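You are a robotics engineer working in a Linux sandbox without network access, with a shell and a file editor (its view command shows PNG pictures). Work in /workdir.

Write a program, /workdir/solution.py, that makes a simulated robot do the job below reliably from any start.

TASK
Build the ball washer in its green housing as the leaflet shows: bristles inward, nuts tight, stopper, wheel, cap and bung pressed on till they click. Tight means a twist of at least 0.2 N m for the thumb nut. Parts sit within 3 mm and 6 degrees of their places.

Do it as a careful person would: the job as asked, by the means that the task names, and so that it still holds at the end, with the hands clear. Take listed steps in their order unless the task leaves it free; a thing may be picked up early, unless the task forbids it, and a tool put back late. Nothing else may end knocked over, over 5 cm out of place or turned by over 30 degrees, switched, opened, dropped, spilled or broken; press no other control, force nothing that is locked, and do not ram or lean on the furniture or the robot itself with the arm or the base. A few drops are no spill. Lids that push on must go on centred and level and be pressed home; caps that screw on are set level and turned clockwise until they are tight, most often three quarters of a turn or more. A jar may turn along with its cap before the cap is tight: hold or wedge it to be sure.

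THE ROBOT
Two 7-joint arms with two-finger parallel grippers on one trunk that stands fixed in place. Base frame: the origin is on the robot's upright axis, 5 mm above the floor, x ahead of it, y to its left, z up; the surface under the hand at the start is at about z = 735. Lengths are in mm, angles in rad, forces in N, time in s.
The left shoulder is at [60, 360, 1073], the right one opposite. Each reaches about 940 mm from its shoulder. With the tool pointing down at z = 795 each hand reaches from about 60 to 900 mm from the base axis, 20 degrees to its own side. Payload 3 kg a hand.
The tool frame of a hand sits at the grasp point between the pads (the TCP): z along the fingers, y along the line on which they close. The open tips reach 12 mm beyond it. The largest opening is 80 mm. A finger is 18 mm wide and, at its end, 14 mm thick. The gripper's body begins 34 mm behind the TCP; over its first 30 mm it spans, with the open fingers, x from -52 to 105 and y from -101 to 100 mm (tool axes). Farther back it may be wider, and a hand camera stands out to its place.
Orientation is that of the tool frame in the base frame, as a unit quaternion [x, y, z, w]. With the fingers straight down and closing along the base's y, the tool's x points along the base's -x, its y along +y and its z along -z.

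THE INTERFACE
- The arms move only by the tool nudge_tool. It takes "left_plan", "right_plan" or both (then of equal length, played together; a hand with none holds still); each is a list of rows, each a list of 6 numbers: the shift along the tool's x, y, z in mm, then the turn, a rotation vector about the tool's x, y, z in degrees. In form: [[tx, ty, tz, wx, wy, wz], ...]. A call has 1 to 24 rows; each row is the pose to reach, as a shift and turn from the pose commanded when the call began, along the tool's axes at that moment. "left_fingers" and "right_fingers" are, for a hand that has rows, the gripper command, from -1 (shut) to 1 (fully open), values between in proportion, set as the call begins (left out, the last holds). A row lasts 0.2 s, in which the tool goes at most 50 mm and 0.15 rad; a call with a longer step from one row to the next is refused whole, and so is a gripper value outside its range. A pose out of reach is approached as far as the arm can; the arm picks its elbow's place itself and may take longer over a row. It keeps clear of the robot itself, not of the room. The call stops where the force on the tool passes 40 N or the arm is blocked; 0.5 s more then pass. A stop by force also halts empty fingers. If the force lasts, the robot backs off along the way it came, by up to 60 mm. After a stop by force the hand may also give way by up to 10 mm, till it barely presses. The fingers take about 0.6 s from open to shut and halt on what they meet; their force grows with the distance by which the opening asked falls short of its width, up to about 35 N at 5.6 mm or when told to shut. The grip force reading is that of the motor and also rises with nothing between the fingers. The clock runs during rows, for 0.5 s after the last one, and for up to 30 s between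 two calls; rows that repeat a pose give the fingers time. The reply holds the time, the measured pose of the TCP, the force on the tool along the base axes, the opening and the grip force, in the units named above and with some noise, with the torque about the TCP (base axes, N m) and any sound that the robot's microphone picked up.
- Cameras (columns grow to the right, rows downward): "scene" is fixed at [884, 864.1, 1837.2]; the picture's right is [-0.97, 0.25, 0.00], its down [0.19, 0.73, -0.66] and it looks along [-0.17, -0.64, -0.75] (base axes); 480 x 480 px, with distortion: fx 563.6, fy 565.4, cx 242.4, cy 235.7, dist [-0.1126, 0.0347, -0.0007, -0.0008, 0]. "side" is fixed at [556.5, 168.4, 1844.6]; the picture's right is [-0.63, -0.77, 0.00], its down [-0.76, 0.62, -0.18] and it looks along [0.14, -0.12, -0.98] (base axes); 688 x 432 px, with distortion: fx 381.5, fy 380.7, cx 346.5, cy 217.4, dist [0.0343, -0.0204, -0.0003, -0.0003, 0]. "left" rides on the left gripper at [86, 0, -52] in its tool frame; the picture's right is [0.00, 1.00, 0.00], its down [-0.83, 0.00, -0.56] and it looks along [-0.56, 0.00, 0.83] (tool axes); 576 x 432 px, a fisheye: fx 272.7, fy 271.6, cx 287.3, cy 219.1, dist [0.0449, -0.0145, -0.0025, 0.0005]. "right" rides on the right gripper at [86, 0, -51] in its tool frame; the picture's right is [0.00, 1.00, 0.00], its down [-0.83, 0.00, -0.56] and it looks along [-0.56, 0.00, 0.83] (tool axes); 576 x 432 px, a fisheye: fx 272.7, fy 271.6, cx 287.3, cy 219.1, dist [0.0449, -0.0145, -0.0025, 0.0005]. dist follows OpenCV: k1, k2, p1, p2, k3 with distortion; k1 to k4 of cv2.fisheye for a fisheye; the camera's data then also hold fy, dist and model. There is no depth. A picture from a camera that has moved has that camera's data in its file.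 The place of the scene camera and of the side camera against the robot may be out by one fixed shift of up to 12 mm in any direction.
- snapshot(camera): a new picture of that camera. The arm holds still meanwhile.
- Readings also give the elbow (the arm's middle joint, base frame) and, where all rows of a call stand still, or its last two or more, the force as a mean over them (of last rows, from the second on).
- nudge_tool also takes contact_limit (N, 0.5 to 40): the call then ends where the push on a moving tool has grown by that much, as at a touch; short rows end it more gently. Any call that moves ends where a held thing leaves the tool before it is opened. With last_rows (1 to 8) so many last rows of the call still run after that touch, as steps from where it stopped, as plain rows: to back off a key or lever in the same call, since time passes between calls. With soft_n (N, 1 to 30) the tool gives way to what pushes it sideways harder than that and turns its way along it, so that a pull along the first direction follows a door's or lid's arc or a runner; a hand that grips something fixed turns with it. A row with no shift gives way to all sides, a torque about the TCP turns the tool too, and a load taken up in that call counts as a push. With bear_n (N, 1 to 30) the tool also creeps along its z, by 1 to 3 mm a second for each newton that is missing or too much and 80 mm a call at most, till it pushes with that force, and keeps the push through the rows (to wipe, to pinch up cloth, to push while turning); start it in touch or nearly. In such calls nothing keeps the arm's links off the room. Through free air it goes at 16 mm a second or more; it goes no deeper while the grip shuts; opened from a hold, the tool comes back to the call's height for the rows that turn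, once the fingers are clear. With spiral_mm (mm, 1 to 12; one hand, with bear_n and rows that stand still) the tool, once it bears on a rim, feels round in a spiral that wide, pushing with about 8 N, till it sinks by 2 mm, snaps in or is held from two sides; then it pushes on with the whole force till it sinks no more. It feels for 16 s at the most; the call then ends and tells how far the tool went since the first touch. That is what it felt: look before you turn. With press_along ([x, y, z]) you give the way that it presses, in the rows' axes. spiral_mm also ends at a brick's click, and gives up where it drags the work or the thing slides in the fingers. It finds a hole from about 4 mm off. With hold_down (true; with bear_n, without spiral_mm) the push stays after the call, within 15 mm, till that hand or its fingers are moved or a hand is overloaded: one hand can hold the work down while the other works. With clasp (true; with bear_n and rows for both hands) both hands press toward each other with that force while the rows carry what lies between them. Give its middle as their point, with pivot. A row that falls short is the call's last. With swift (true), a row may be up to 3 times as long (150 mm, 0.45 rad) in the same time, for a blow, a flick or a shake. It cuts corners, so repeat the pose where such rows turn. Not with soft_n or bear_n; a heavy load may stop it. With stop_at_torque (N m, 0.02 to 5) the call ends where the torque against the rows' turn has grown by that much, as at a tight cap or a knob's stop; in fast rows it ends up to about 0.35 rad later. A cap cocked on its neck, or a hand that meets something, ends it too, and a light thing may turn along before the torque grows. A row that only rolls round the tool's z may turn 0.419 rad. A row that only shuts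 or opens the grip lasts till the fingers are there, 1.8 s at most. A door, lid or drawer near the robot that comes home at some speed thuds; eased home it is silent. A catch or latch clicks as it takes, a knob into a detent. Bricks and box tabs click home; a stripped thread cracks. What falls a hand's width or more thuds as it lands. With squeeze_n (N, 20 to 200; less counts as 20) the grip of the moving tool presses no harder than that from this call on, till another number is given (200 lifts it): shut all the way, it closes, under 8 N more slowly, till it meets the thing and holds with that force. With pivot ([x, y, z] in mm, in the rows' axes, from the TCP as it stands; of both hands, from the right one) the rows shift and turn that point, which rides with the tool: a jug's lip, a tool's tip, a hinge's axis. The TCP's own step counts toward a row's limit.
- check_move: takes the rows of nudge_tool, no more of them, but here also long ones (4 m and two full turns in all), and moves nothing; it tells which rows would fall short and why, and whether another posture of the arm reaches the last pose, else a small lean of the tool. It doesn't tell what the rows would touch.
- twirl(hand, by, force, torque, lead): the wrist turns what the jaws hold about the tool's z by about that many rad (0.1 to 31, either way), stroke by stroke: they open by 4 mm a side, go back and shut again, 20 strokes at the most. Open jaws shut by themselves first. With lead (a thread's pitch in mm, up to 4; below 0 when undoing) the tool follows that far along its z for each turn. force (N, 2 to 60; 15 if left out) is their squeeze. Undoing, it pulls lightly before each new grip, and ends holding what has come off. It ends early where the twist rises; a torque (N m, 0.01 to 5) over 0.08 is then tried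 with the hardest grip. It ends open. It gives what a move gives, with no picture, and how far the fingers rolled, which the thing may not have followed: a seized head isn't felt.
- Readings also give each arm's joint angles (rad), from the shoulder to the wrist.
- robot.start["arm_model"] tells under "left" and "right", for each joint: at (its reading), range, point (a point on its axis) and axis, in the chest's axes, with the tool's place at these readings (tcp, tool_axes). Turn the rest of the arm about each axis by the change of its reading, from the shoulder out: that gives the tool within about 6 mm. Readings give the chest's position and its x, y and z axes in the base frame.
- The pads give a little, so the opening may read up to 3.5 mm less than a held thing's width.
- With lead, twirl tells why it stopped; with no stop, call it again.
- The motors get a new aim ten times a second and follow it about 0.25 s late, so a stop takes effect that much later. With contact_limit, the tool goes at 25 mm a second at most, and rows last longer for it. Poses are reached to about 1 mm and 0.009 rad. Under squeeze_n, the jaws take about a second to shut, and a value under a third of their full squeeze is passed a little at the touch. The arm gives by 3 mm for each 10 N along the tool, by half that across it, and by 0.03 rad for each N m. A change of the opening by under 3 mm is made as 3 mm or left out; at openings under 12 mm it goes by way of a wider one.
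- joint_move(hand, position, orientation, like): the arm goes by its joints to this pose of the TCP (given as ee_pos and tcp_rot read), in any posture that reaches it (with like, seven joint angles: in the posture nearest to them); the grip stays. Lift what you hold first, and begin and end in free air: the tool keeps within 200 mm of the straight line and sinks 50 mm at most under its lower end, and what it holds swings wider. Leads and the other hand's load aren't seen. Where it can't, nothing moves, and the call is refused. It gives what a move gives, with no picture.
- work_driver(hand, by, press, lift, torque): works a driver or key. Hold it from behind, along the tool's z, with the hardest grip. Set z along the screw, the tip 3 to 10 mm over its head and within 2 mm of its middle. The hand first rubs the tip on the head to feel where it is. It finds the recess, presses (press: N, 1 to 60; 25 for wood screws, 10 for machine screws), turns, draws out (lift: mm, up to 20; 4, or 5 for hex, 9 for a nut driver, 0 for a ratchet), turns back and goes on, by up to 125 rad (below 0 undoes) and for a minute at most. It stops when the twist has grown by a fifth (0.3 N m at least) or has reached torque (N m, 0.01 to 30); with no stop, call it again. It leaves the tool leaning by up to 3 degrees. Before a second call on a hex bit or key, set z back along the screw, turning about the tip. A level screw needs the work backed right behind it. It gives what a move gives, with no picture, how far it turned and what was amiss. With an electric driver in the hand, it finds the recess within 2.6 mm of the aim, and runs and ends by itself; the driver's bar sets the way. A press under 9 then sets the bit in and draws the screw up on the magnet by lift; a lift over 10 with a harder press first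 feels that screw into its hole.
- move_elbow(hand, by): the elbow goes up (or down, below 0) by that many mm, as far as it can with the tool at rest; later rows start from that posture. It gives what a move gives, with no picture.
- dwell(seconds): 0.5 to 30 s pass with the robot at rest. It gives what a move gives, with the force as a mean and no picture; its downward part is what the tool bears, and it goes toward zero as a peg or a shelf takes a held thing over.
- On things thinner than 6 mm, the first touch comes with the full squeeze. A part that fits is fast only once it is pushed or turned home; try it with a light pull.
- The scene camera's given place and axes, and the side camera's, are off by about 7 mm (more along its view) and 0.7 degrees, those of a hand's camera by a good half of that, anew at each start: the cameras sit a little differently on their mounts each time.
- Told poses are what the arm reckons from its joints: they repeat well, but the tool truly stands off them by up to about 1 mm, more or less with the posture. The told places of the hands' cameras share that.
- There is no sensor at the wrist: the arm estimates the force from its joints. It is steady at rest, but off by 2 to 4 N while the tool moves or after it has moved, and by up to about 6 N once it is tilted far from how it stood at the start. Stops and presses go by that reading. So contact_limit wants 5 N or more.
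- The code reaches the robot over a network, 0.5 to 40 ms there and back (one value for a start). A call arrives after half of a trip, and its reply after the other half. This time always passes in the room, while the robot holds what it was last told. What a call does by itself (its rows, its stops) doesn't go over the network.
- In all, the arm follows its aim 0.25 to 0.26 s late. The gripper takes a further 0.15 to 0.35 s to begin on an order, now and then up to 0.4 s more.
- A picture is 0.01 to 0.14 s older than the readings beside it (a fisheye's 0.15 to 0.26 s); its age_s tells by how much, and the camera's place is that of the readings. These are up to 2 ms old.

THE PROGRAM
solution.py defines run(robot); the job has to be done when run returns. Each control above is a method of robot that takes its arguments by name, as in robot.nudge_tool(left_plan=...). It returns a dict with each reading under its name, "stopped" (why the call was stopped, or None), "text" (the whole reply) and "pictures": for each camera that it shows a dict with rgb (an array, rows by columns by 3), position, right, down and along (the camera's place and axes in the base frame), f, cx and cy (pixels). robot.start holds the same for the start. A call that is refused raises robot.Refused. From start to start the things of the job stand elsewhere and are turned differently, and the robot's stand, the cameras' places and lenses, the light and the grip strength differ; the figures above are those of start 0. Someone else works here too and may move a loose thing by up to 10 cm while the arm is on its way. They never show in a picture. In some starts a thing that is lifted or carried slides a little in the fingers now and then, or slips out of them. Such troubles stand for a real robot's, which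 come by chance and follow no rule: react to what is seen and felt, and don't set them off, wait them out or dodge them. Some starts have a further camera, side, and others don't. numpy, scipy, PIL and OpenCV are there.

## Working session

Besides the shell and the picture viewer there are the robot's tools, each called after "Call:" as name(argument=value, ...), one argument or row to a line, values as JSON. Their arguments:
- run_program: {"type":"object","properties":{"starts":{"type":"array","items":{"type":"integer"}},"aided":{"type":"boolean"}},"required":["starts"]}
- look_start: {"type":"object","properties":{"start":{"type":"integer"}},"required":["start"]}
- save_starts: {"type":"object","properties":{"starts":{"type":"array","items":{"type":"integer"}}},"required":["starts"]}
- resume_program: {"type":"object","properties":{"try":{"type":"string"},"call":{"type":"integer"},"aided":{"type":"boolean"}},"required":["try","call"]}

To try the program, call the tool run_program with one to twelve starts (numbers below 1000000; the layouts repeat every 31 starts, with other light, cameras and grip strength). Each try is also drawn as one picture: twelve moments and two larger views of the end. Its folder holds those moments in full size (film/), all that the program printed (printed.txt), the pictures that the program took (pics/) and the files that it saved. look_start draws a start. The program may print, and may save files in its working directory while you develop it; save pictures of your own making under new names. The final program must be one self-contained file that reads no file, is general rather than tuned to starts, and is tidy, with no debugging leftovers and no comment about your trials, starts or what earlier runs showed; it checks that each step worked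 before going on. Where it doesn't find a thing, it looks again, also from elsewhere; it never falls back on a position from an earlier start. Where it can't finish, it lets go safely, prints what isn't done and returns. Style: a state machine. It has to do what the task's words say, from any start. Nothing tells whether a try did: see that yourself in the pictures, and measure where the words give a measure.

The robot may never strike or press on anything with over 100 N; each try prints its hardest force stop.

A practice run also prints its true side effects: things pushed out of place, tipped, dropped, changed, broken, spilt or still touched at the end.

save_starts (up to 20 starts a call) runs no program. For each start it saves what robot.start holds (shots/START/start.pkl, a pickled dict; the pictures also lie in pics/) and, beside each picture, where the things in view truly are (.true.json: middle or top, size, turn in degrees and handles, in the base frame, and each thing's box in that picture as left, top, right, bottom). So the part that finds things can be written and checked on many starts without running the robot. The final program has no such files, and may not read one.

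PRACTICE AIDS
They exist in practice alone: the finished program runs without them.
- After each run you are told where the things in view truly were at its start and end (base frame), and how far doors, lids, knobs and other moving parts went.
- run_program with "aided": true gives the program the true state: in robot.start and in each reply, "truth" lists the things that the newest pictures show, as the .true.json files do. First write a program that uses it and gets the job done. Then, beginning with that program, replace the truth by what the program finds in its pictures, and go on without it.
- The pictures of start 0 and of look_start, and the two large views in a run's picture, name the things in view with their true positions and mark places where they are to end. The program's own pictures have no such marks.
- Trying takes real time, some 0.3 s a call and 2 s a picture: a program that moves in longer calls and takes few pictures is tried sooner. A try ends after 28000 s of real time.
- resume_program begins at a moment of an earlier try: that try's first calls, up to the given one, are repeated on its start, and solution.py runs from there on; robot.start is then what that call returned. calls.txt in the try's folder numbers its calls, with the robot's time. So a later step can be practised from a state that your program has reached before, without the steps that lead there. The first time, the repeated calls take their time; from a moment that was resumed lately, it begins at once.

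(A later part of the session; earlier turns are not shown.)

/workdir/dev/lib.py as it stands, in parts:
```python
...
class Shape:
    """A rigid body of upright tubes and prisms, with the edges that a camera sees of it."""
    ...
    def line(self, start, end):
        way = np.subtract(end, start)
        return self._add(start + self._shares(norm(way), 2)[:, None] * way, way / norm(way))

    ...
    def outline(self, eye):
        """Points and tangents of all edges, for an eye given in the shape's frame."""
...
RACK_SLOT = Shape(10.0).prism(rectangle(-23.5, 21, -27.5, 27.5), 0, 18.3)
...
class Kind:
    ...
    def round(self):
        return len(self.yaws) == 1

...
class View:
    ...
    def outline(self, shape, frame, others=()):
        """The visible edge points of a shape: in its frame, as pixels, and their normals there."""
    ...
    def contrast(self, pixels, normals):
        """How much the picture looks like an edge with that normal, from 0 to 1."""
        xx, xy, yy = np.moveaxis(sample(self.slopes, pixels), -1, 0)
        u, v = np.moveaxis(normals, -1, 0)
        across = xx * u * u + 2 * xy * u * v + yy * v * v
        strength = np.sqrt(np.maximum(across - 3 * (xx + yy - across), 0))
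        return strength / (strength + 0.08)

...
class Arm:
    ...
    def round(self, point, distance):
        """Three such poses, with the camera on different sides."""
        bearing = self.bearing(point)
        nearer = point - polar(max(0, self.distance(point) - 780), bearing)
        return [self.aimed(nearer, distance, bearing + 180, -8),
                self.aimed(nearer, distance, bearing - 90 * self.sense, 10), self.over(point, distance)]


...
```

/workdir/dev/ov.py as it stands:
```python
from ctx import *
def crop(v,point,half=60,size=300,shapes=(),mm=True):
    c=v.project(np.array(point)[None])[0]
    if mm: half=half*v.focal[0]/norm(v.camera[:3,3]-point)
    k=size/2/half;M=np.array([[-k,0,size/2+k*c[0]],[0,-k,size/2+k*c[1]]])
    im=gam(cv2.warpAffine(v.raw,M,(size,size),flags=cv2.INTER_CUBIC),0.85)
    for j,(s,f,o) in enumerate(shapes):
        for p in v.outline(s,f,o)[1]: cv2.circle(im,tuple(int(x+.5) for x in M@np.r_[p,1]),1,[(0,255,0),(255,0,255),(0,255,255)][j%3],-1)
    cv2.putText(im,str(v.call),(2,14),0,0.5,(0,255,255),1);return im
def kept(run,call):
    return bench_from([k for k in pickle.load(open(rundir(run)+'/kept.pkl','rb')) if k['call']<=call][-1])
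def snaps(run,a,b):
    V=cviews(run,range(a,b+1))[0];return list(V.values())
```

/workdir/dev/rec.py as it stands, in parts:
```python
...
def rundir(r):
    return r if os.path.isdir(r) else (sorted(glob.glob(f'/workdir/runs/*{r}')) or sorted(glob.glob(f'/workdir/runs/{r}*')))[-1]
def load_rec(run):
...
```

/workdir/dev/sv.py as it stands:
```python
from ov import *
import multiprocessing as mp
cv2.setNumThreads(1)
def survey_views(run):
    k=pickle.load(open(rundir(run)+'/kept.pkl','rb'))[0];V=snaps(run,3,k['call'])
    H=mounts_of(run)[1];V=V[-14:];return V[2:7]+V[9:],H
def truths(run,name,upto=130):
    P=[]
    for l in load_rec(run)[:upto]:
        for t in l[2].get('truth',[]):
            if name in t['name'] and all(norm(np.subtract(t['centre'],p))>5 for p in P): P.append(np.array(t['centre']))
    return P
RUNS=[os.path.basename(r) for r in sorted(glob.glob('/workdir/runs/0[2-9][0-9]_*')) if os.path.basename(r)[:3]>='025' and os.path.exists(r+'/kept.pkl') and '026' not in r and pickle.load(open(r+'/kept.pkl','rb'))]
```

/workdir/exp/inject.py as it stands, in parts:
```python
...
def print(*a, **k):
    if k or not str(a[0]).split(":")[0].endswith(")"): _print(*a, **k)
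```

View /workdir/runs/035_start122/film.png

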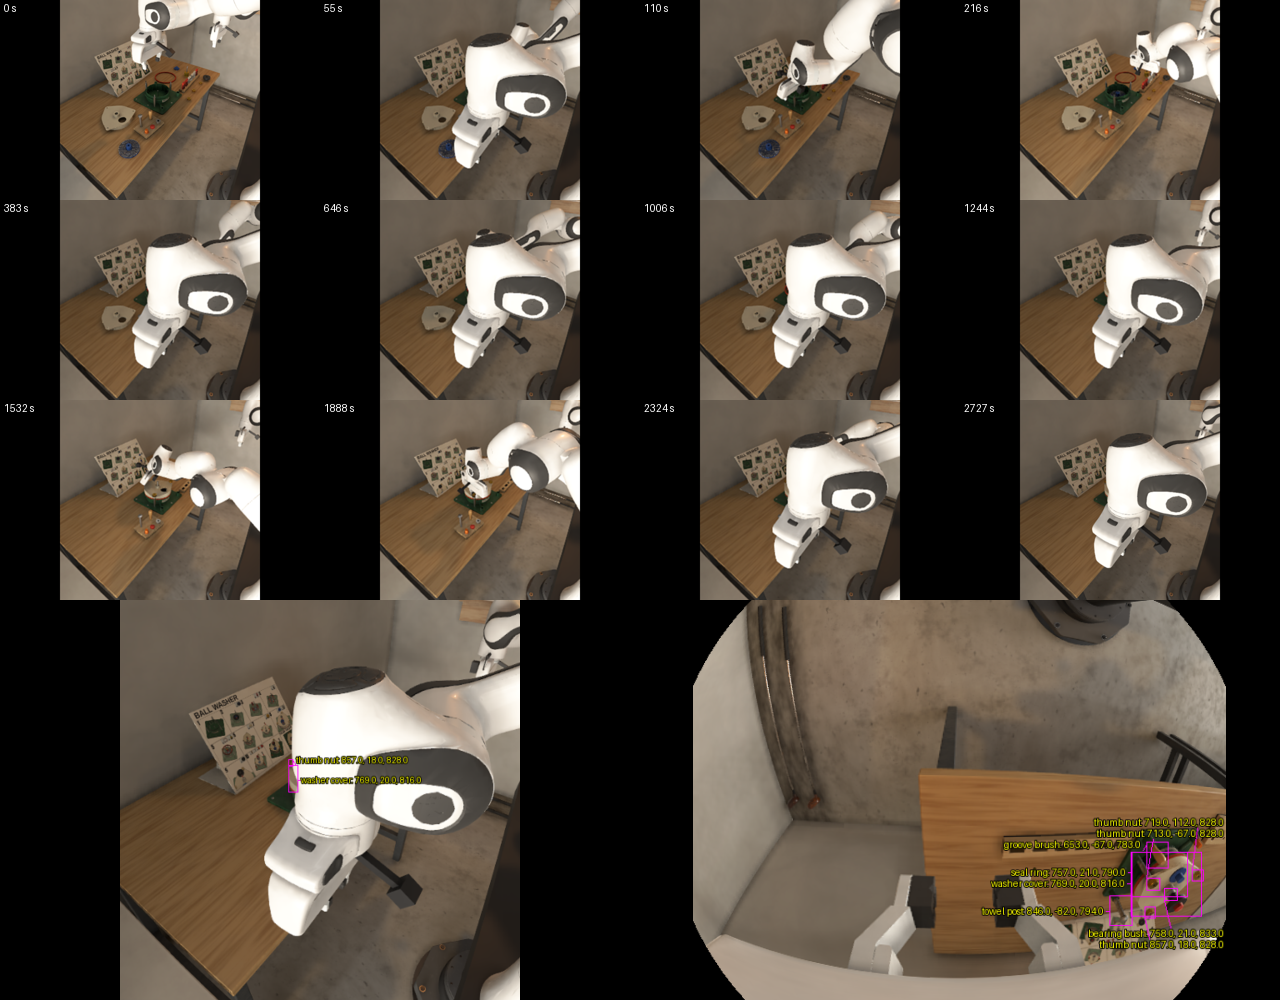

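Call:
run_program(
  starts=[121,152,139,132,130,133,144,141],
)

```text
start 121: the program ran to its end; ended at 2305 s after 1352 calls; force stops 0; side effects: none; picture: runs/036_start121/film.png
truly, at the start (base frame, mm): floor brush middle [604.0, 496.0, 746.0], turned -65.0 degrees; stiff brush middle [684.0, -84.0, 769.0], turned -85.0 degrees; soft brush middle [692.0, -178.0, 769.0], turned -85.0 degrees; stiff brush middle [688.0, -131.0, 769.0], turned -85.0 degrees; soft brush middle [696.0, -225.0, 769.0], turned -85.0 degrees; stiff brush middle [704.0, -318.0, 769.0], turned -85.0 degrees; soft brush middle [700.0, -272.0, 769.0], turned -85.0 degrees; rotor brush middle [807.0, -309.0, 776.0], turned -81.0 degrees; seal ring middle [858.0, -137.0, 736.0], turned -69.0 degrees; washer cover middle [802.0, 364.0, 753.0], turned -84.0 degrees; bearing bush middle [592.0, 270.0, 751.0], turned -72.0 degrees; towel post middle [614.0, 364.0, 787.0], turned -72.0 degrees; groove brush middle [638.0, 292.0, 776.0], turned -72.0 degrees; thumb nut middle [591.0, -69.0, 739.0], turned -93.0 degrees; thumb nut middle [625.0, -122.0, 739.0], turned -56.0 degrees; thumb nut middle [606.0, -191.0, 739.0], turned -77.0 degrees
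truly, at the end (base frame, mm): floor brush middle [761.0, 111.0, 762.0], turned -150.0 degrees; stiff brush middle [704.0, 138.0, 780.0], turned 64.0 degrees; soft brush middle [756.0, 173.0, 780.0], turned 4.0 degrees; stiff brush middle [813.0, 146.0, 780.0], turned -56.0 degrees; soft brush middle [709.0, 75.0, 780.0], turned 125.0 degrees; stiff brush middle [765.0, 48.0, 780.0], turned -175.0 degrees; soft brush middle [818.0, 83.0, 780.0], turned -116.0 degrees; rotor brush middle [761.0, 110.0, 820.0], turned -54.0 degrees; seal ring middle [760.0, 110.0, 788.0], turned -42.0 degrees; washer cover middle [773.0, 111.0, 814.0], turned -86.0 degrees; bearing bush middle [761.0, 110.0, 831.0], turned 161.0 degrees; towel post middle [860.0, 18.0, 792.0], turned 91.0 degrees; groove brush middle [666.0, 11.0, 781.0], turned -115.0 degrees; thumb nut middle [712.0, 197.0, 826.0], turned -80.0 degrees; thumb nut middle [726.0, 18.0, 826.0], turned -34.0 degrees; thumb nut middle [859.0, 118.0, 826.0], turned -34.0 degrees
approach (soft brush): the left arm was stopped on its way
The ball washer is built.
cpu 91 calls 1353

start 152: the program ran to its end; ended at 2308 s after 1349 calls; force stops 0; side effects: none; picture: runs/036_start152/film.png
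truly, at the start (base frame, mm): floor brush middle [604.0, 496.0, 746.0], turned -65.0 degrees; stiff brush middle [684.0, -85.0, 769.0], turned -85.0 degrees; soft brush middle [692.0, -178.0, 769.0], turned -85.0 degrees; stiff brush middle [688.0, -131.0, 769.0], turned -85.0 degrees; soft brush middle [696.0, -225.0, 769.0], turned -85.0 degrees; stiff brush middle [704.0, -319.0, 769.0], turned -85.0 degrees; soft brush middle [700.0, -272.0, 769.0], turned -85.0 degrees; rotor brush middle [807.0, -309.0, 776.0], turned -81.0 degrees; seal ring middle [858.0, -137.0, 736.0], turned -69.0 degrees; washer cover middle [803.0, 363.0, 753.0], turned -84.0 degrees; bearing bush middle [593.0, 270.0, 751.0], turned -72.0 degrees; towel post middle [614.0, 363.0, 787.0], turned -72.0 degrees; groove brush middle [638.0, 292.0, 776.0], turned -72.0 degrees; thumb nut middle [591.0, -69.0, 739.0], turned -93.0 degrees; thumb nut middle [625.0, -122.0, 739.0], turned -56.0 degrees; thumb nut middle [605.0, -191.0, 739.0], turned -77.0 degrees
truly, at the end (base frame, mm): floor brush middle [761.0, 111.0, 762.0], turned -151.0 degrees; stiff brush middle [704.0, 138.0, 780.0], turned 65.0 degrees; soft brush middle [757.0, 173.0, 780.0], turned 4.0 degrees; stiff brush middle [813.0, 146.0, 780.0], turned -55.0 degrees; soft brush middle [708.0, 76.0, 780.0], turned 125.0 degrees; stiff brush middle [766.0, 48.0, 780.0], turned -175.0 degrees; soft brush middle [818.0, 82.0, 780.0], turned -116.0 degrees; rotor brush middle [761.0, 111.0, 820.0], turned -54.0 degrees; seal ring middle [761.0, 111.0, 788.0], turned -43.0 degrees; washer cover middle [773.0, 112.0, 814.0], turned -86.0 degrees; bearing bush middle [761.0, 111.0, 832.0], turned 160.0 degrees; towel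 post middle [860.0, 18.0, 792.0], turned 82.0 degrees; groove brush middle [665.0, 11.0, 781.0], turned -116.0 degrees; thumb nut middle [712.0, 197.0, 827.0], turned -41.0 degrees; thumb nut middle [726.0, 18.0, 827.0], turned -26.0 degrees; thumb nut middle [859.0, 118.0, 827.0], turned -58.0 degrees
approach (soft brush): the left arm was stopped on its way
The ball washer is built.
cpu 90 calls 1350

start 139: the program ran to its end; ended at 2246 s after 1308 calls; force stops 0; side effects: none; picture: runs/036_start139/film.png
truly, at the start (base frame, mm): floor brush middle [655.0, 354.0, 747.0], turned -88.0 degrees; stiff brush middle [629.0, -251.0, 770.0], turned -93.0 degrees; soft brush middle [625.0, -345.0, 770.0], turned -93.0 degrees; stiff brush middle [627.0, -298.0, 770.0], turned -93.0 degrees; soft brush middle [623.0, -392.0, 770.0], turned -93.0 degrees; stiff brush middle [619.0, -486.0, 770.0], turned -93.0 degrees; soft brush middle [621.0, -439.0, 770.0], turned -93.0 degrees; rotor brush middle [700.0, -462.0, 777.0], turned -86.0 degrees; seal ring middle [835.0, -335.0, 737.0], turned -104.0 degrees; washer cover middle [852.0, 200.0, 754.0], turned -113.0 degrees; bearing bush middle [599.0, 148.0, 752.0], turned -101.0 degrees; towel post middle [664.0, 220.0, 788.0], turned -101.0 degrees; groove brush middle [650.0, 146.0, 777.0], turned -101.0 degrees; thumb nut middle [570.0, -123.0, 740.0], turned -120.0 degrees; thumb nut middle [543.0, -262.0, 740.0], turned -81.0 degrees; thumb nut middle [556.0, -321.0, 740.0], turned -119.0 degrees
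truly, at the end (base frame, mm): floor brush middle [752.0, -65.0, 763.0], turned -138.0 degrees; stiff brush middle [743.0, -128.0, 781.0], turned 172.0 degrees; soft brush middle [693.0, -89.0, 781.0], turned 113.0 degrees; stiff brush middle [810.0, -41.0, 781.0], turned -67.0 degrees; soft brush middle [801.0, -103.0, 781.0], turned -128.0 degrees; stiff brush middle [701.0, -26.0, 781.0], turned 53.0 degrees; soft brush middle [760.0, -2.0, 781.0], turned -8.0 degrees; rotor brush middle [751.0, -66.0, 821.0], turned -56.0 degrees; seal ring middle [751.0, -65.0, 789.0], turned -74.0 degrees; washer cover middle [763.0, -68.0, 815.0], turned -98.0 degrees; bearing bush middle [751.0, -66.0, 832.0], turned -121.0 degrees; towel post middle [829.0, -176.0, 793.0], turned -84.0 degrees; groove brush middle [638.0, -143.0, 782.0], turned -120.0 degrees; thumb nut middle [722.0, 29.0, 827.0], turned -105.0 degrees; thumb nut middle [698.0, -148.0, 827.0], turned -60.0 degrees; thumb nut middle [849.0, -78.0, 827.0], turned 88.0 degrees
carry (floor brush): it slipped out of the fingers
grasp (thumb nut): it slipped out of the fingers
The ball washer is built.
cpu 104 calls 1309

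start 132: the program ran to its end; ended at 2197 s after 1249 calls; force stops 1, the hardest at 48 N; side effects: none; picture: runs/036_start132/film.png
truly, at the start (base frame, mm): floor brush middle [565.0, 572.0, 762.0], turned -96.0 degrees; stiff brush middle [701.0, -66.0, 785.0], turned -87.0 degrees; soft brush middle [707.0, -160.0, 785.0], turned -87.0 degrees; stiff brush middle [704.0, -113.0, 785.0], turned -87.0 degrees; soft brush middle [710.0, -207.0, 785.0], turned -87.0 degrees; stiff brush middle [715.0, -301.0, 785.0], turned -87.0 degrees; soft brush middle [712.0, -254.0, 785.0], turned -87.0 degrees; rotor brush middle [795.0, -208.0, 792.0], turned -105.0 degrees; seal ring middle [839.0, -50.0, 753.0], turned -81.0 degrees; washer cover middle [765.0, 480.0, 770.0], turned -82.0 degrees; bearing bush middle [584.0, 314.0, 767.0], turned -74.0 degrees; towel post middle [609.0, 407.0, 803.0], turned -74.0 degrees; groove brush middle [630.0, 335.0, 792.0], turned -74.0 degrees; thumb nut middle [578.0, 87.0, 755.0], turned -59.0 degrees; thumb nut middle [593.0, 14.0, 755.0], turned -67.0 degrees; thumb nut middle [674.0, -9.0, 755.0], turned -100.0 degrees
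truly, at the end (base frame, mm): floor brush middle [748.0, 169.0, 778.0], turned -179.0 degrees; stiff brush middle [689.0, 193.0, 797.0], turned 68.0 degrees; soft brush middle [739.0, 232.0, 797.0], turned 9.0 degrees; stiff brush middle [796.0, 208.0, 797.0], turned -52.0 degrees; soft brush middle [806.0, 145.0, 796.0], turned -112.0 degrees; stiff brush middle [756.0, 107.0, 797.0], turned -172.0 degrees; soft brush middle [697.0, 130.0, 797.0], turned 128.0 degrees; rotor brush middle [747.0, 169.0, 836.0], turned -73.0 degrees; seal ring middle [747.0, 169.0, 805.0], turned 79.0 degrees; washer cover middle [760.0, 171.0, 831.0], turned -82.0 degrees; bearing bush middle [748.0, 169.0, 848.0], turned 160.0 degrees; towel post middle [853.0, 83.0, 809.0], turned 89.0 degrees; groove brush middle [660.0, 64.0, 798.0], turned -112.0 degrees; thumb nut middle [845.0, 183.0, 843.0], turned -19.0 degrees; thumb nut middle [718.0, 74.0, 843.0], turned -61.0 degrees; thumb nut middle [693.0, 252.0, 843.0], turned -52.0 degrees
verify (seal ring): it doesn't sit in its place
The ball washer is built.
cpu 117 calls 1250

start 130: the program ran to its end; ended at 2484 s after 1457 calls; force stops 0; side effects: none; picture: runs/036_start130/film.png
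truly, at the start (base frame, mm): floor brush middle [593.0, 556.0, 753.0], turned -83.0 degrees; stiff brush middle [685.0, -67.0, 776.0], turned -83.0 degrees; soft brush middle [697.0, -161.0, 776.0], turned -83.0 degrees; stiff brush middle [691.0, -114.0, 776.0], turned -83.0 degrees; soft brush middle [702.0, -207.0, 776.0], turned -83.0 degrees; stiff brush middle [713.0, -301.0, 776.0], turned -83.0 degrees; soft brush middle [708.0, -254.0, 776.0], turned -83.0 degrees; rotor brush middle [772.0, -286.0, 783.0], turned -87.0 degrees; seal ring middle [840.0, -117.0, 743.0], turned -94.0 degrees; washer cover middle [799.0, 458.0, 760.0], turned -75.0 degrees; bearing bush middle [551.0, 291.0, 758.0], turned -87.0 degrees; towel post middle [596.0, 376.0, 794.0], turned -87.0 degrees; groove brush middle [600.0, 301.0, 783.0], turned -87.0 degrees; thumb nut middle [599.0, 10.0, 746.0], turned -83.0 degrees; thumb nut middle [584.0, -42.0, 746.0], turned -53.0 degrees; thumb nut middle [583.0, -151.0, 746.0], turned -89.0 degrees
truly, at the end (base frame, mm): floor brush middle [742.0, 131.0, 769.0], turned 179.0 degrees; stiff brush middle [684.0, 155.0, 787.0], turned 68.0 degrees; soft brush middle [733.0, 194.0, 787.0], turned 7.0 degrees; stiff brush middle [792.0, 169.0, 787.0], turned -53.0 degrees; soft brush middle [692.0, 93.0, 787.0], turned 127.0 degrees; stiff brush middle [750.0, 69.0, 787.0], turned -172.0 degrees; soft brush middle [801.0, 107.0, 787.0], turned -113.0 degrees; rotor brush middle [742.0, 131.0, 827.0], turned -58.0 degrees; seal ring middle [741.0, 131.0, 795.0], turned -64.0 degrees; washer cover middle [755.0, 132.0, 821.0], turned -83.0 degrees; bearing bush middle [742.0, 131.0, 839.0], turned -7.0 degrees; towel post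 middle [845.0, 44.0, 799.0], turned 68.0 degrees; groove brush middle [652.0, 27.0, 788.0], turned -111.0 degrees; thumb nut middle [712.0, 37.0, 834.0], turned -70.0 degrees; thumb nut middle [840.0, 144.0, 834.0], turned -4.0 degrees; thumb nut middle [689.0, 215.0, 834.0], turned -35.0 degrees
approach (floor brush): it is no longer where it was
carry (floor brush): it slipped out of the fingers
approach (soft brush): the left arm was stopped on its way
grasp (wheel): it slipped out of the fingers
The ball washer is built.
cpu 149 calls 1458

start 133: the program ran to its end; ended at 5711 s after 2748 calls; force stops 0; side effects: none; picture: runs/036_start133/film.png
truly, at the start (base frame, mm): floor brush middle [690.0, 348.0, 763.0], turned -100.0 degrees; stiff brush middle [689.0, -213.0, 786.0], turned -100.0 degrees; soft brush middle [672.0, -306.0, 786.0], turned -100.0 degrees; stiff brush middle [681.0, -260.0, 786.0], turned -100.0 degrees; soft brush middle [664.0, -352.0, 786.0], turned -100.0 degrees; stiff brush middle [647.0, -445.0, 786.0], turned -100.0 degrees; soft brush middle [656.0, -398.0, 786.0], turned -100.0 degrees; rotor brush middle [722.0, -460.0, 793.0], turned -100.0 degrees; seal ring middle [849.0, -300.0, 754.0], turned -94.0 degrees; washer cover middle [911.0, 238.0, 771.0], turned -86.0 degrees; bearing bush middle [644.0, 140.0, 768.0], turned -99.0 degrees; towel post middle [706.0, 214.0, 804.0], turned -99.0 degrees; groove brush middle [695.0, 140.0, 793.0], turned -99.0 degrees; thumb nut middle [576.0, -143.0, 756.0], turned -90.0 degrees; thumb nut middle [590.0, -263.0, 756.0], turned -80.0 degrees; thumb nut middle [600.0, -197.0, 756.0], turned -135.0 degrees
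truly, at the end (base frame, mm): floor brush middle [787.0, -42.0, 779.0], turned -146.0 degrees; stiff brush middle [845.0, -17.0, 797.0], turned -67.0 degrees; soft brush middle [795.0, 21.0, 797.0], turned -6.0 degrees; stiff brush middle [780.0, -105.0, 797.0], turned 174.0 degrees; soft brush middle [838.0, -79.0, 797.0], turned -127.0 degrees; stiff brush middle [737.0, -4.0, 797.0], turned 54.0 degrees; soft brush middle [730.0, -67.0, 797.0], turned 113.0 degrees; rotor brush middle [788.0, -41.0, 837.0], turned -70.0 degrees; seal ring middle [787.0, -41.0, 806.0], turned -63.0 degrees; washer cover middle [800.0, -43.0, 832.0], turned -97.0 degrees; bearing bush middle [788.0, -41.0, 849.0], turned -118.0 degrees; towel post middle [867.0, -152.0, 809.0], turned -151.0 degrees; groove brush middle [676.0, -122.0, 798.0], turned -126.0 degrees; thumb nut middle [886.0, -53.0, 844.0], turned 52.0 degrees; thumb nut middle [736.0, -126.0, 844.0], turned -54.0 degrees; thumb nut middle [756.0, 52.0, 844.0], turned -98.0 degrees
carry (floor brush): it slipped out of the fingers
carry (soft brush): it slipped out of the fingers
grasp (soft brush): the fingers shut to 0 mm, not 30
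approach (soft brush): it is no longer where it was
draw_free (soft brush): it lay too awkwardly to be picked up
draw_free (soft brush): it lay too awkwardly to be picked up
approach (cover): it is no longer where it was
draw_free (cover): it lay too awkwardly to be picked up
The ball washer is built.
cpu 1465 calls 2749

start 144: the program ran to its end; ended at 2140 s after 1249 calls; force stops 0; side effects: none; picture: runs/036_start144/film.png
truly, at the start (base frame, mm): floor brush middle [610.0, 453.0, 752.0], turned -91.0 degrees; stiff brush middle [680.0, -153.0, 775.0], turned -95.0 degrees; soft brush middle [673.0, -247.0, 775.0], turned -95.0 degrees; stiff brush middle [677.0, -200.0, 775.0], turned -95.0 degrees; soft brush middle [669.0, -294.0, 775.0], turned -95.0 degrees; stiff brush middle [661.0, -388.0, 775.0], turned -95.0 degrees; soft brush middle [665.0, -341.0, 775.0], turned -95.0 degrees; rotor brush middle [760.0, -381.0, 782.0], turned -67.0 degrees; seal ring middle [819.0, -201.0, 743.0], turned -93.0 degrees; washer cover middle [829.0, 326.0, 760.0], turned -89.0 degrees; bearing bush middle [584.0, 225.0, 757.0], turned -86.0 degrees; towel post middle [628.0, 311.0, 793.0], turned -86.0 degrees; groove brush middle [633.0, 236.0, 782.0], turned -86.0 degrees; thumb nut middle [609.0, -126.0, 745.0], turned -91.0 degrees; thumb nut middle [573.0, -188.0, 745.0], turned -97.0 degrees; thumb nut middle [551.0, -263.0, 745.0], turned -99.0 degrees
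truly, at the end (base frame, mm): floor brush middle [758.0, 57.0, 768.0], turned -174.0 degrees; stiff brush middle [813.0, 88.0, 787.0], turned -61.0 degrees; soft brush middle [812.0, 25.0, 787.0], turned -121.0 degrees; stiff brush middle [758.0, -6.0, 787.0], turned 179.0 degrees; soft brush middle [759.0, 120.0, 787.0], turned 0.0 degrees; stiff brush middle [704.0, 89.0, 787.0], turned 59.0 degrees; soft brush middle [703.0, 27.0, 787.0], turned 120.0 degrees; rotor brush middle [759.0, 57.0, 826.0], turned -37.0 degrees; seal ring middle [758.0, 57.0, 795.0], turned -65.0 degrees; washer cover middle [771.0, 56.0, 821.0], turned -91.0 degrees; bearing bush middle [759.0, 57.0, 838.0], turned 152.0 degrees; towel post middle [848.0, -44.0, 799.0], turned 77.0 degrees; groove brush middle [655.0, -34.0, 788.0], turned -115.0 degrees; thumb nut middle [715.0, -32.0, 833.0], turned -87.0 degrees; thumb nut middle [718.0, 147.0, 833.0], turned -44.0 degrees; thumb nut middle [857.0, 56.0, 833.0], turned -38.0 degrees
The ball washer is built.
cpu 72 calls 1250

start 141: the program ran to its end; ended at 2275 s after 1352 calls; force stops 0; side effects: none; picture: runs/036_start141/film.png
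truly, at the start (base frame, mm): floor brush middle [638.0, 429.0, 747.0], turned -79.0 degrees; stiff brush middle [671.0, -200.0, 770.0], turned -93.0 degrees; soft brush middle [666.0, -294.0, 770.0], turned -93.0 degrees; stiff brush middle [669.0, -247.0, 770.0], turned -93.0 degrees; soft brush middle [664.0, -341.0, 770.0], turned -93.0 degrees; stiff brush middle [659.0, -435.0, 770.0], turned -93.0 degrees; soft brush middle [661.0, -388.0, 770.0], turned -93.0 degrees; rotor brush middle [754.0, -356.0, 777.0], turned -76.0 degrees; seal ring middle [805.0, -224.0, 737.0], turned -88.0 degrees; washer cover middle [856.0, 276.0, 754.0], turned -88.0 degrees; bearing bush middle [603.0, 223.0, 752.0], turned -102.0 degrees; towel post middle [670.0, 292.0, 788.0], turned -102.0 degrees; groove brush middle [654.0, 219.0, 777.0], turned -102.0 degrees; thumb nut middle [595.0, -43.0, 740.0], turned -102.0 degrees; thumb nut middle [610.0, -121.0, 740.0], turned -112.0 degrees; thumb nut middle [565.0, -178.0, 740.0], turned -123.0 degrees
truly, at the end (base frame, mm): floor brush middle [768.0, 19.0, 763.0], turned -163.0 degrees; stiff brush middle [825.0, 48.0, 781.0], turned -63.0 degrees; soft brush middle [771.0, 82.0, 781.0], turned -2.0 degrees; stiff brush middle [767.0, -43.0, 781.0], turned 178.0 degrees; soft brush middle [822.0, -14.0, 781.0], turned -122.0 degrees; stiff brush middle [715.0, 53.0, 781.0], turned 58.0 degrees; soft brush middle [712.0, -10.0, 781.0], turned 117.0 degrees; rotor brush middle [769.0, 20.0, 821.0], turned -51.0 degrees; seal ring middle [768.0, 20.0, 789.0], turned -61.0 degrees; washer cover middle [781.0, 19.0, 815.0], turned -93.0 degrees; bearing bush middle [769.0, 19.0, 833.0], turned -122.0 degrees; towel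 post middle [856.0, -85.0, 793.0], turned -101.0 degrees; groove brush middle [662.0, -69.0, 782.0], turned -130.0 degrees; thumb nut middle [868.0, 15.0, 828.0], turned -142.0 degrees; thumb nut middle [723.0, -69.0, 828.0], turned -95.0 degrees; thumb nut middle [731.0, 111.0, 828.0], turned -78.0 degrees
The ball washer is built.
cpu 72 calls 1353
```

```bash
cd /workdir; for r in 121 130; do grep -E "== soft|TROUBLE|meet|passed|replan" runs/036_start$r/notes.txt | cut -c1-130; echo; done; grep -A24 "== seal" runs/036_start132/notes.txt | cut -c1-130 | head -18; echo;  grep -E "== (soft|cover|floor)|TROUBLE|meet|passed|replan|hunt|draw" runs/036_start133/notes.txt | cut -c1-130
```

```text
[213] == soft brush [55.1, -31.8] r12@63/0>l30@55/120>r30@27/75>l30@65/15 23.2
[246] meet [-0.3, -2.1, 0.4] [0.4, 0.0, -1.5] [0.59, 0.36, 0.21, 0.25, 0.57, 0.41, 0.18, 0.28]
[259] passed [-0.2, -0.0, -0.5] [-0.3, -0.2, 0.1]
[280] meet [-1.8, -0.2, -0.8] [-0.0, 0.2, 0.8] [0.81, 0.66, 0.36, 0.44, 0.77, 0.62, 0.39, 0.47]
[293] passed [-0.9, -0.2, 0.8] [0.0, 0.7, -0.1]
[313] meet [0.2, 0.8, 0.6] [0.3, 0.3, 0.0] [0.88, 0.36, 0.27, 0.52, 0.83, 0.37, 0.27, 0.53]
[324] passed [0.3, 0.0, 0.8] [0.2, -0.2, -0.0]
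[347] == soft brush [0.0, 63.6] l12@65/15 2.5
[350] TROUBLE APPROACH the left arm was stopped on its way []
[353] == soft brush [0.0, 63.6] l30@65/20 3.9
[387] == soft brush [-55.1, -31.8] r12@63/0 0.3

[95] TROUBLE APPROACH it is no longer where it was []
[140] TROUBLE CARRY it slipped out of the fingers ['heard: thud', 'stopped in row 8 (left hand): the held thing left the tool; the
[307] == soft brush [55.1, -31.8] r12@63/0>l30@55/120>r30@27/75>l30@65/15 23.2
[337] meet [0.7, -0.2, -0.3] [-0.3, -0.1, -0.4] [0.64, 0.46, 0.18, 0.25, 0.64, 0.33, 0.27, 0.21]
[350] passed [0.2, -0.0, -0.4] [-0.2, 0.2, 0.2]
[370] meet [-1.9, 1.5, -0.7] [-0.5, -0.5, 0.2] [0.89, 0.6, 0.43, 0.47, 0.89, 0.67, 0.42, 0.45]
[379] passed [0.2, 0.2, 0.7] [0.1, -0.7, -0.1]
[399] meet [0.3, -0.7, 1.0] [0.2, -0.1, -0.2] [0.77, 0.41, 0.28, 0.47, 0.69, 0.45, 0.2, 0.48]
[411] passed [0.4, 0.4, 0.0] [-0.4, 0.1, 0.1]
[431] == soft brush [0.0, 63.6] l12@65/15 2.1
[434] TROUBLE APPROACH the left arm was stopped on its way []
[437] == soft brush [0.0, 63.6] l30@65/20 3.4
[470] == soft brush [-55.1, -31.8] r12@63/0 0.3
[1245] TROUBLE GRASP it slipped out of the fingers ['stopped in row 6 (right hand): the held thing left the tool; the commanded po

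[316] == seal ring [0.0, 0.0] r8.1@17/8 1.9
[325] seen [0.0, -0.1, -0.2] 0.86 0.68
[329] width 7.0 8.1 0 0.0
[331] held [-0.1, 0.1, -0.4] [0.3, -0.1, -0.8] 0.47 0.54
[335] held [-0.0, 0.0, -0.1] [-0.1, 0.0, -0.1] 0.47 0.52
[335] goal [-0.0, 0.6, 0.2] 0.67
[337] held [-0.1, -0.3, 0.0] [-0.2, 0.4, -1.3] 0.54 0.55
[337] goal [0.5, 0.0, 0.2] 0.67
[339] insert 9.01 10.82 [0.5, -0.7, 6.1]
[343] verify [-0.1, 0.5, -0.7] 0.41 0.41
[362] verify [0.1, 0.1, 3.5] 1.2 0.6
[362] TROUBLE VERIFY it doesn't sit in its place []
[397] hunt seal ring [746.7, 169.4, 811.7] 1.12 [746.7, 169.0, 807.9] 4.64
[397] == seal ring [0.0, 0.0] l8.1@16/0 1.2
[406] seen [-0.6, -0.3, -0.1] 0.67 0.67
[410] width 6.1 8.1 0 0.0
[412] held [0.0, 0.2, -0.0] [-0.4, -0.2, 0.3] 0.8 0.8
[417] held [0.0, -0.2, 6.4] [-0.6, 0.1, 0.1] 0.19 0.46

[89] == floor brush [0.0, 0.0] l25.6@29/15 2.9
[105] TROUBLE CARRY it slipped out of the fingers ['heard: thud', 'stopped in row 6 (left hand): the held thing left the tool; the
[137] hunt floor brush [691.8, 349.6, 762.8] 1.15 [691.6, 349.5, 749.0] 0.0
[137] == floor brush [0.0, 0.0] l25.6@29/15 2.9
[270] == soft brush [55.1, -31.8] r12@65/15 2.0
[299] == soft brush [0.0, 63.6] r12@65/15 2.1
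[334] == soft brush [-55.1, -31.8] r30@63/0 0.3
[349] TROUBLE CARRY it slipped out of the fingers ['stopped in row 5 (right hand): the held thing left the tool; the commanded pos
[381] hunt soft brush [648.4, -412.5, 783.7] 0.5 [655.8, -404.5, 746.7] 3.68
[395] hunt soft brush [650.3, -228.9, 773.3] 0.44 [676.1, -246.8, 768.7] 100.54
[407] hunt soft brush [532.1, -205.5, 774.8] 0.36 [513.6, -260.2, 761.5] 74.42
[438] hunt soft brush [684.0, -296.5, 775.8] 0.52 [672.0, -278.7, 774.7] 82.05
[452] hunt soft brush [694.8, -247.6, 778.7] 0.44 [690.2, -250.9, 771.8] 99.24
[481] hunt soft brush [602.7, -14.1, 771.8] 0.42 [607.9, 97.3, 787.7] 106.35
[496] hunt soft brush [726.0, -66.6, 793.4] 0.3 [726.7, -73.7, 757.7] 0.0
[510] hunt soft brush [550.0, -101.6, 765.6] 0.39 [536.3, -73.1, 759.6] 89.67
[526] hunt soft brush [659.6, -396.9, 783.9] 0.5 [658.3, -401.0, 750.5] 0.0
[573] hunt soft brush [759.5, 178.4, 763.1] 0.25 [715.6, 69.8, 757.4] 65.22
[589] hunt soft brush [678.6, 132.8, 781.1] 0.36 [705.2, 152.5, 776.9] 91.68
[625] hunt soft brush [542.0, -72.0, 763.5] 0.55 [533.8, -84.0, 757.4] 89.73
[646] hunt soft brush [699.7, 236.2, 770.8] 0.45 [732.7, 230.7, 757.3] 76.07
[678] hunt soft brush [741.9, -65.6, 802.8] 0.16 [760.9, -6.4, 789.1] 89.52
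[713] hunt soft brush [688.6, 578.9, 764.1] 0.27 [663.1, 588.2, 755.1] 88.68
[729] hunt soft brush [1058.6, 539.9, 769.7] 0.32 [1155.8, 527.4, 798.7] 134.56
[729] == soft brush [-55.1, -31.8] l30@26/90>r12@63/0 10.8
[743] TROUBLE GRASP the fingers shut to 0 mm, not 30 []
[777] hunt soft brush [507.4, -309.5, 756.3] 0.39 [501.3, -352.1, 760.3] 95.77
[790] hunt soft brush [529.3, -119.6, 756.3] 0.38 [527.2, -144.3, 756.5] 88.24
[807] hunt soft brush [630.8, 121.3, 781.7] 0.37 [572.3, 153.2, 762.1] 87.61
[840] hunt soft brush [653.1, -410.7, 782.0] 0.49 [652.3, -378.0, 774.3] 88.46
[861] hunt soft brush [606.6, 2.8, 767.6] 0.36 [551.0, -20.5, 756.0] 64.72
[882] hunt soft brush [543.4, -108.1, 770.2] 0.4 [528.5, -170.3, 780.0] 114.89
[915] hunt soft brush [662.0, 160.4, 793.8] 0.26 [648.2, 197.6, 781.6] 86.47
[929] hunt soft brush [738.7, -36.3, 780.1] 0.29 [742.6, -34.6, 774.4] 83.22
[957] hunt soft brush [711.9, 235.4, 758.2] 0.35 [655.6, 190.9, 792.4] 86.69
[977] hunt soft brush [541.4, -77.1, 763.7] 0.53 [534.4, -76.7, 756.9] 89.07
[1005] hunt soft brush [686.5, -291.4, 776.6] 0.54 [681.3, -231.2, 776.6] 89.79
[1022] hunt soft brush [728.0, -71.8, 792.8] 0.24 [725.5, -72.8, 831.3] 178.0
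[1069] hunt soft brush [681.2, -310.7, 775.8] 0.53 [676.0, -229.2, 780.5] 86.48
[1101] hunt soft brush [997.8, 539.6, 769.2] 0.18 [1008.7, 563.6, 771.2] 66.6
[1111] hunt soft brush [701.3, 577.5, 763.8] 0.27 [619.5, 594.0, 755.9] 87.28
[1111] == soft brush [-55.1, -31.8] r30@26/90>l12@64/8 12.5
[1124] TROUBLE APPROACH it is no longer where it was []
[1153] hunt soft brush [648.8, -402.9, 784.0] 0.48 [641.6, -439.6, 776.2] 91.65
[1167] hunt soft brush [542.1, -104.8, 768.0] 0.42 [532.9, -156.2, 760.2] 89.96
[1182] hunt soft brush [609.6, -3.5, 772.4] 0.43 [550.0, 57.3, 754.4] 62.51
[1198] hunt soft brush [728.0, -69.8, 798.7] 0.31 [760.5, -66.5, 773.4] 74.77
[1228] hunt soft brush [551.5, -85.9, 766.8] 0.46 [533.3, -92.0, 758.9] 89.85
[1263] hunt soft brush [697.7, -232.2, 777.4] 0.46 [701.8, -181.8, 773.2] 102.52
[1280] hunt soft brush [682.2, -260.2, 771.7] 0.54 [685.2, -277.3, 764.9] 90.11
[1319] hunt soft brush [760.3, 179.2, 764.1] 0.15 [742.8, 217.0, 755.6] 85.27
[1334] hunt soft brush [799.5, 128.0, 763.0] 0.24 [811.3, 126.0, 759.2] 85.87
[1347] hunt soft brush [692.0, 113.5, 782.8] 0.22 [691.3, 49.8, 792.6] 117.59
[1363] hunt soft brush [722.3, 156.3, 787.7] 0.31 [697.1, 83.1, 764.6] 65.25
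[1403] hunt soft brush [681.7, -310.5, 775.7] 0.53 [682.2, -228.1, 778.1] 100.94
[1421] hunt soft brush [683.8, -294.5, 773.1] 0.5 [686.1, -203.6, 781.1] 90.2
[1454] hunt soft brush [703.0, 235.2, 766.9] 0.32 [733.3, 232.1, 763.5] 90.23
[1496] hunt soft brush [1030.3, 536.4, 768.1] 0.2 [1059.7, 542.3, 793.0] 110.61
[1496] == soft brush [-55.1, -31.8]  100.0
[1507] draw [41.6, -17.2, 0.0]
[1509] TROUBLE DRAW_FREE it lay too awkwardly to be picked up []
[1544] hunt soft brush [652.4, -410.5, 784.2] 0.51 [643.7, -443.7, 789.1] 105.64
[1560] hunt soft brush [700.6, -219.4, 762.8] 0.58 [706.8, -185.1, 753.2] 78.15
[1574] hunt soft brush [694.7, -248.2, 762.9] 0.6 [708.0, -184.3, 763.3] 89.28
[1574] == soft brush [-55.1, -31.8]  100.0
[1579] draw [41.6, -17.2, 0.0]
[1581] TROUBLE DRAW_FREE it lay too awkwardly to be picked up []
[1611] hunt soft brush [639.9, -415.7, 774.9] 1.16 [649.2, -385.8, 775.9] 89.99
[1611] == soft brush [-55.1, -31.8] r30@26/90>l12@64/8 12.0
[1642] meet [-1.1, 0.2, -2.5] [-0.4, -1.1, 0.8] [0.74, 0.43, 0.29, 0.43, 0.69, 0.39, 0.31, 0.44]
[1655] passed [0.4, 0.4, 0.7] [-0.1, 0.6, -0.1]
[1751] == cover [0.0, 0.0] l34@42/25 2.4
[1765] TROUBLE APPROACH it is no longer where it was []
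[1795] hunt cover [983.4, 221.5, 770.6] 1.21 [971.0, 220.8, 749.9] 0.0
[1795] == cover [0.0, 0.0]  100.0
[1800] draw [-31.8, 31.8, 0.0]
[1802] TROUBLE DRAW_FREE it lay too awkwardly to be picked up []
[1834] hunt cover [956.2, 250.5, 770.3] 1.21 [943.5, 249.8, 749.8] 0.0
[1834] == cover [0.0, 0.0] l34@42/40 5.3
```

```bash
cd /workdir/dev; cat hv.py; cat t_h2.py | head -50; python - <<'E'
from rec import *
L=load_rec('036_start133')
print([i for i,l in enumerate(L) if l[0]=='snapshot' and 345<i<400])
E
```

```text
# hv.py half nviews run@call... : views of each hunt with the frame that was found
from t_h2 import *
half=float(sys.argv[1]);n=int(sys.argv[2])
def one(a):
    r,c=a.split('@');r=r.replace('/','_start')
    c=[x for x in cases(r) if x[1]<=int(c)][-1];H,B,p,V=hunt_of(c);s=H.best(c[3]);m=apply(s.frame,p.kind.shape.middle)
    print(a,c[1],round(s.merit,2),s.edges,m.round(),round(tilt_of(s.frame)),[round(float(support([v],p.kind.shape,s.frame,B.around(s.frame))),2) for v in V])
    return [crop(v,m,half,330 if n==2 else 220,[(p.kind.shape,s.frame,B.around(s.frame))]) for v in V[-n:]]
T=sum(mp.Pool(2).map(one,sys.argv[3:]),[])
show(tile(T,min(len(T),4 if n==2 else 6)))
from sv import *
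import re,time
def cases(pattern):
    for run in sorted(glob.glob(f'/workdir/runs/{pattern}')):
        for l in open(run+'/notes.txt'):
            m=re.match(r'\[(\d+)\] hunt ([a-z ]+) (\[.*?\]) (\S+) (\[.*?\]) (\S+)',l)
            if m: yield run,int(m[1]),m[2],np.array(eval(m[3])),float(m[4])
def hunt_of(c):
    run,call,name,lead,old=c;B=kept(run,call-1);p=[p for p in B.parts if p.lost and p.kind.name==name][0]
    V=snaps(run,call-25,call)[-3:];return Hunt(V,p,lead,30,B),B,p,V
def work(c):
    H=hunt_of(c)[0];s=H.best(c[3]);m,f=s.merit,s.frame;return f"{c[0][-2:]}@{c[1]} {c[2][:3]} {c[4]}>{m:.2f} {tilt_of(f):.0f}".replace(', ',',')
if __name__=='__main__': print(' | '.join(mp.Pool(2).map(work,[c for c in cases(sys.argv[1]) if c[4]>0.48])))
[348, 356, 360, 365, 371, 376, 381, 387, 392, 395]
```

```bash
cd /workdir/dev; time python hv.py 70 3 036/133@381 036/133@840 036/133@1153 036/133@1611 036/133@625 036/133@1280
```

```text
036/133@840 840 0.47 245 [ 650. -396.  774.] 91 [0.32, 0.49, 0.26]
036/133@1153 1153 0.49 239 [ 647. -411.  788.] 101 [0.49, 0.32, 0.34]
036/133@1280 1280 0.46 260 [ 676. -259.  775.] 90 [0.45, 0.44, 0.32]
036/133@381 381 0.46 227 [ 651. -402.  782.] 91 [0.32, 0.44, 0.25]
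036/133@1611 1611 1.13 465 [ 640. -416.  775.] 90 [0.64, 0.83, 0.7]
036/133@625 625 0.49 203 [ 531. -112.  759.] 99 [0.2, 0.46, 0.24]
real	0m24.330s
user	0m45.506s
sys	0m0.260s
```

View /workdir/v/a.png

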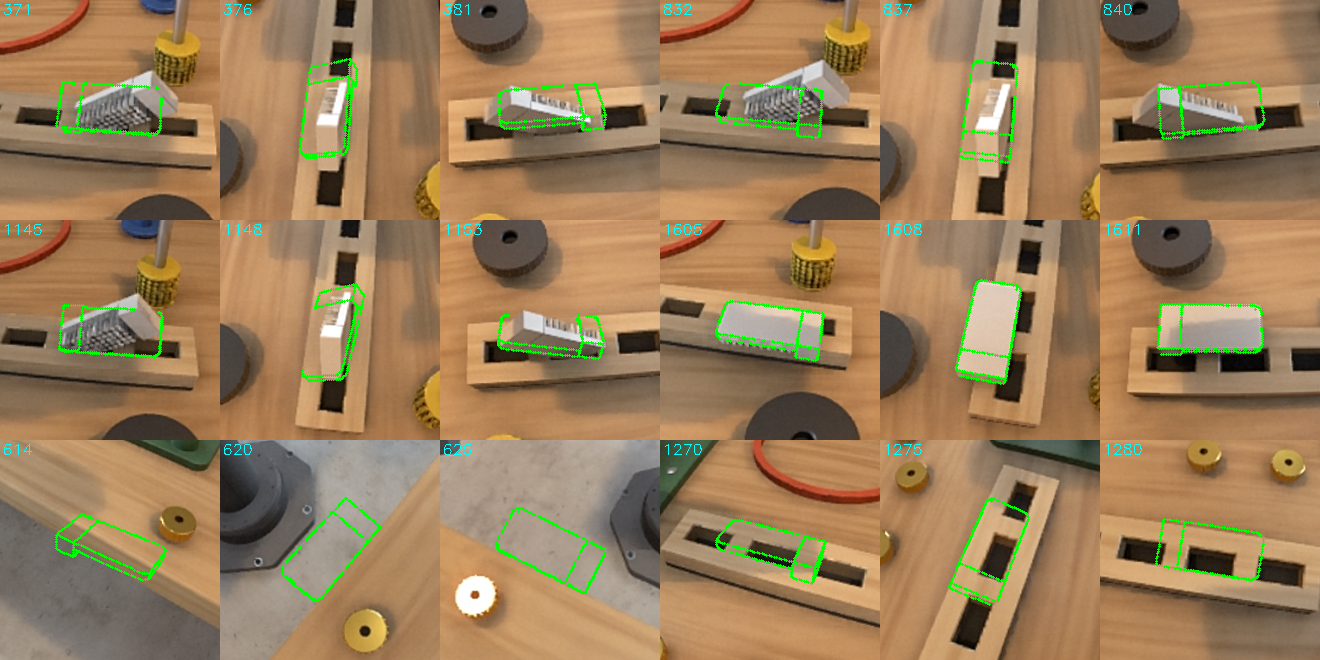

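```bash
cd /workdir/dev; cat sv.py t_lab.py; cat > m_rack.py <<'E'
from t_h2 import *
from scipy.optimize import minimize
run=rundir('036_start133');B=kept(run,1279);V=snaps(run,1265,1281)+snaps(run,1385,1404)+snaps(run,990,1006)
slots=[f for s,f in B.fixtures if s is RACK_SLOT]
def score(a,b):
    s=Shape(1.5).line(a,b);t=[]
    for v in V:
        for f in slots[:2]+slots[3:4]:
            _,px,n=v.outline(s,f)
            if len(px): t.append(v.contrast(px,n).mean())
    return np.mean(t)
def peaks(xs,vals): return [(round(float(x),1),round(float(v),2)) for x,v,a,b in zip(xs[1:],vals[1:],vals,vals[2:]) if v>a and v>b and v>0.25]
xs=np.arange(-28,28,0.4)
for z in (17.3,18.3,19.3):
    print(z,'x',peaks(xs,[score((x,-10,z),(x,10,z)) for x in xs]),'y',peaks(xs,[score((-5,y,z),(4,y,z)) for y in xs]))
print([f[:3,3].round() for f in slots])
E
python m_rack.py
```

```text
from ov import *
import multiprocessing as mp
cv2.setNumThreads(1)
def survey_views(run):
    k=pickle.load(open(rundir(run)+'/kept.pkl','rb'))[0];V=snaps(run,3,k['call'])
    H=mounts_of(run)[1];V=V[-14:];return V[2:7]+V[9:],H
def truths(run,name,upto=130):
    P=[]
    for l in load_rec(run)[:upto]:
        for t in l[2].get('truth',[]):
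            if name in t['name'] and all(norm(np.subtract(t['centre'],p))>5 for p in P): P.append(np.array(t['centre']))
    return P
RUNS=[os.path.basename(r) for r in sorted(glob.glob('/workdir/runs/0[2-9][0-9]_*')) if os.path.basename(r)[:3]>='025' and os.path.exists(r+'/kept.pkl') and '026' not in r and pickle.load(open(r+'/kept.pkl','rb'))]
# labelled hunts: recomputes the best sighting of each logged hunt and says whether it is true
from t_h2 import *
def truth_near(run,call,name):
    L=load_rec(run);P=[]
    for l in L[max(0,call-12):call+1][::-1]:
        P=[t for t in l[2].get('truth',[]) if name in t['name']]
        if P: break
    return P
def work(c):
    H,B,p,V=hunt_of(c);s=H.best(c[3]);m=apply(s.frame,p.kind.shape.middle)
    d=min([norm(t['centre']-m) for t in truth_near(*c[:3])],default=999)
    return c,s.frame,s.merit,s.edges,d
if __name__=='__main__':
    C=[c for c in cases(sys.argv[1]) if c[4]>=float(sys.argv[2]) and c[2] not in('stopper','wheel','cover','seal ring','cap')]
    print(len(C),flush=True);pickle.dump(mp.Pool(2).map(work,C,chunksize=4),open(sys.argv[3],'wb'))
17.3 x [(-23.2, 0.59), (-8.8, 0.75), (-4.0, 0.35), (6.4, 0.82), (21.2, 0.72), (24.8, 0.41)] y [(-15.6, 0.85), (15.6, 0.64)]
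18.3 x [(-23.2, 0.6), (-8.8, 0.74), (-4.4, 0.4), (6.4, 0.81), (20.8, 0.71), (24.8, 0.43)] y [(-15.6, 0.85), (15.6, 0.62)]
19.3 x [(-23.2, 0.56), (-9.2, 0.7), (6.4, 0.76), (20.8, 0.68), (25.2, 0.46)] y [(-15.6, 0.81), (15.2, 0.6)]
[array([ 648., -444.,  749.]), array([ 682., -260.,  749.]), array([ 690., -213.,  749.]), array([ 673., -306.,  749.]), array([ 656., -398.,  749.]), array([ 665., -352.,  749.])]
```

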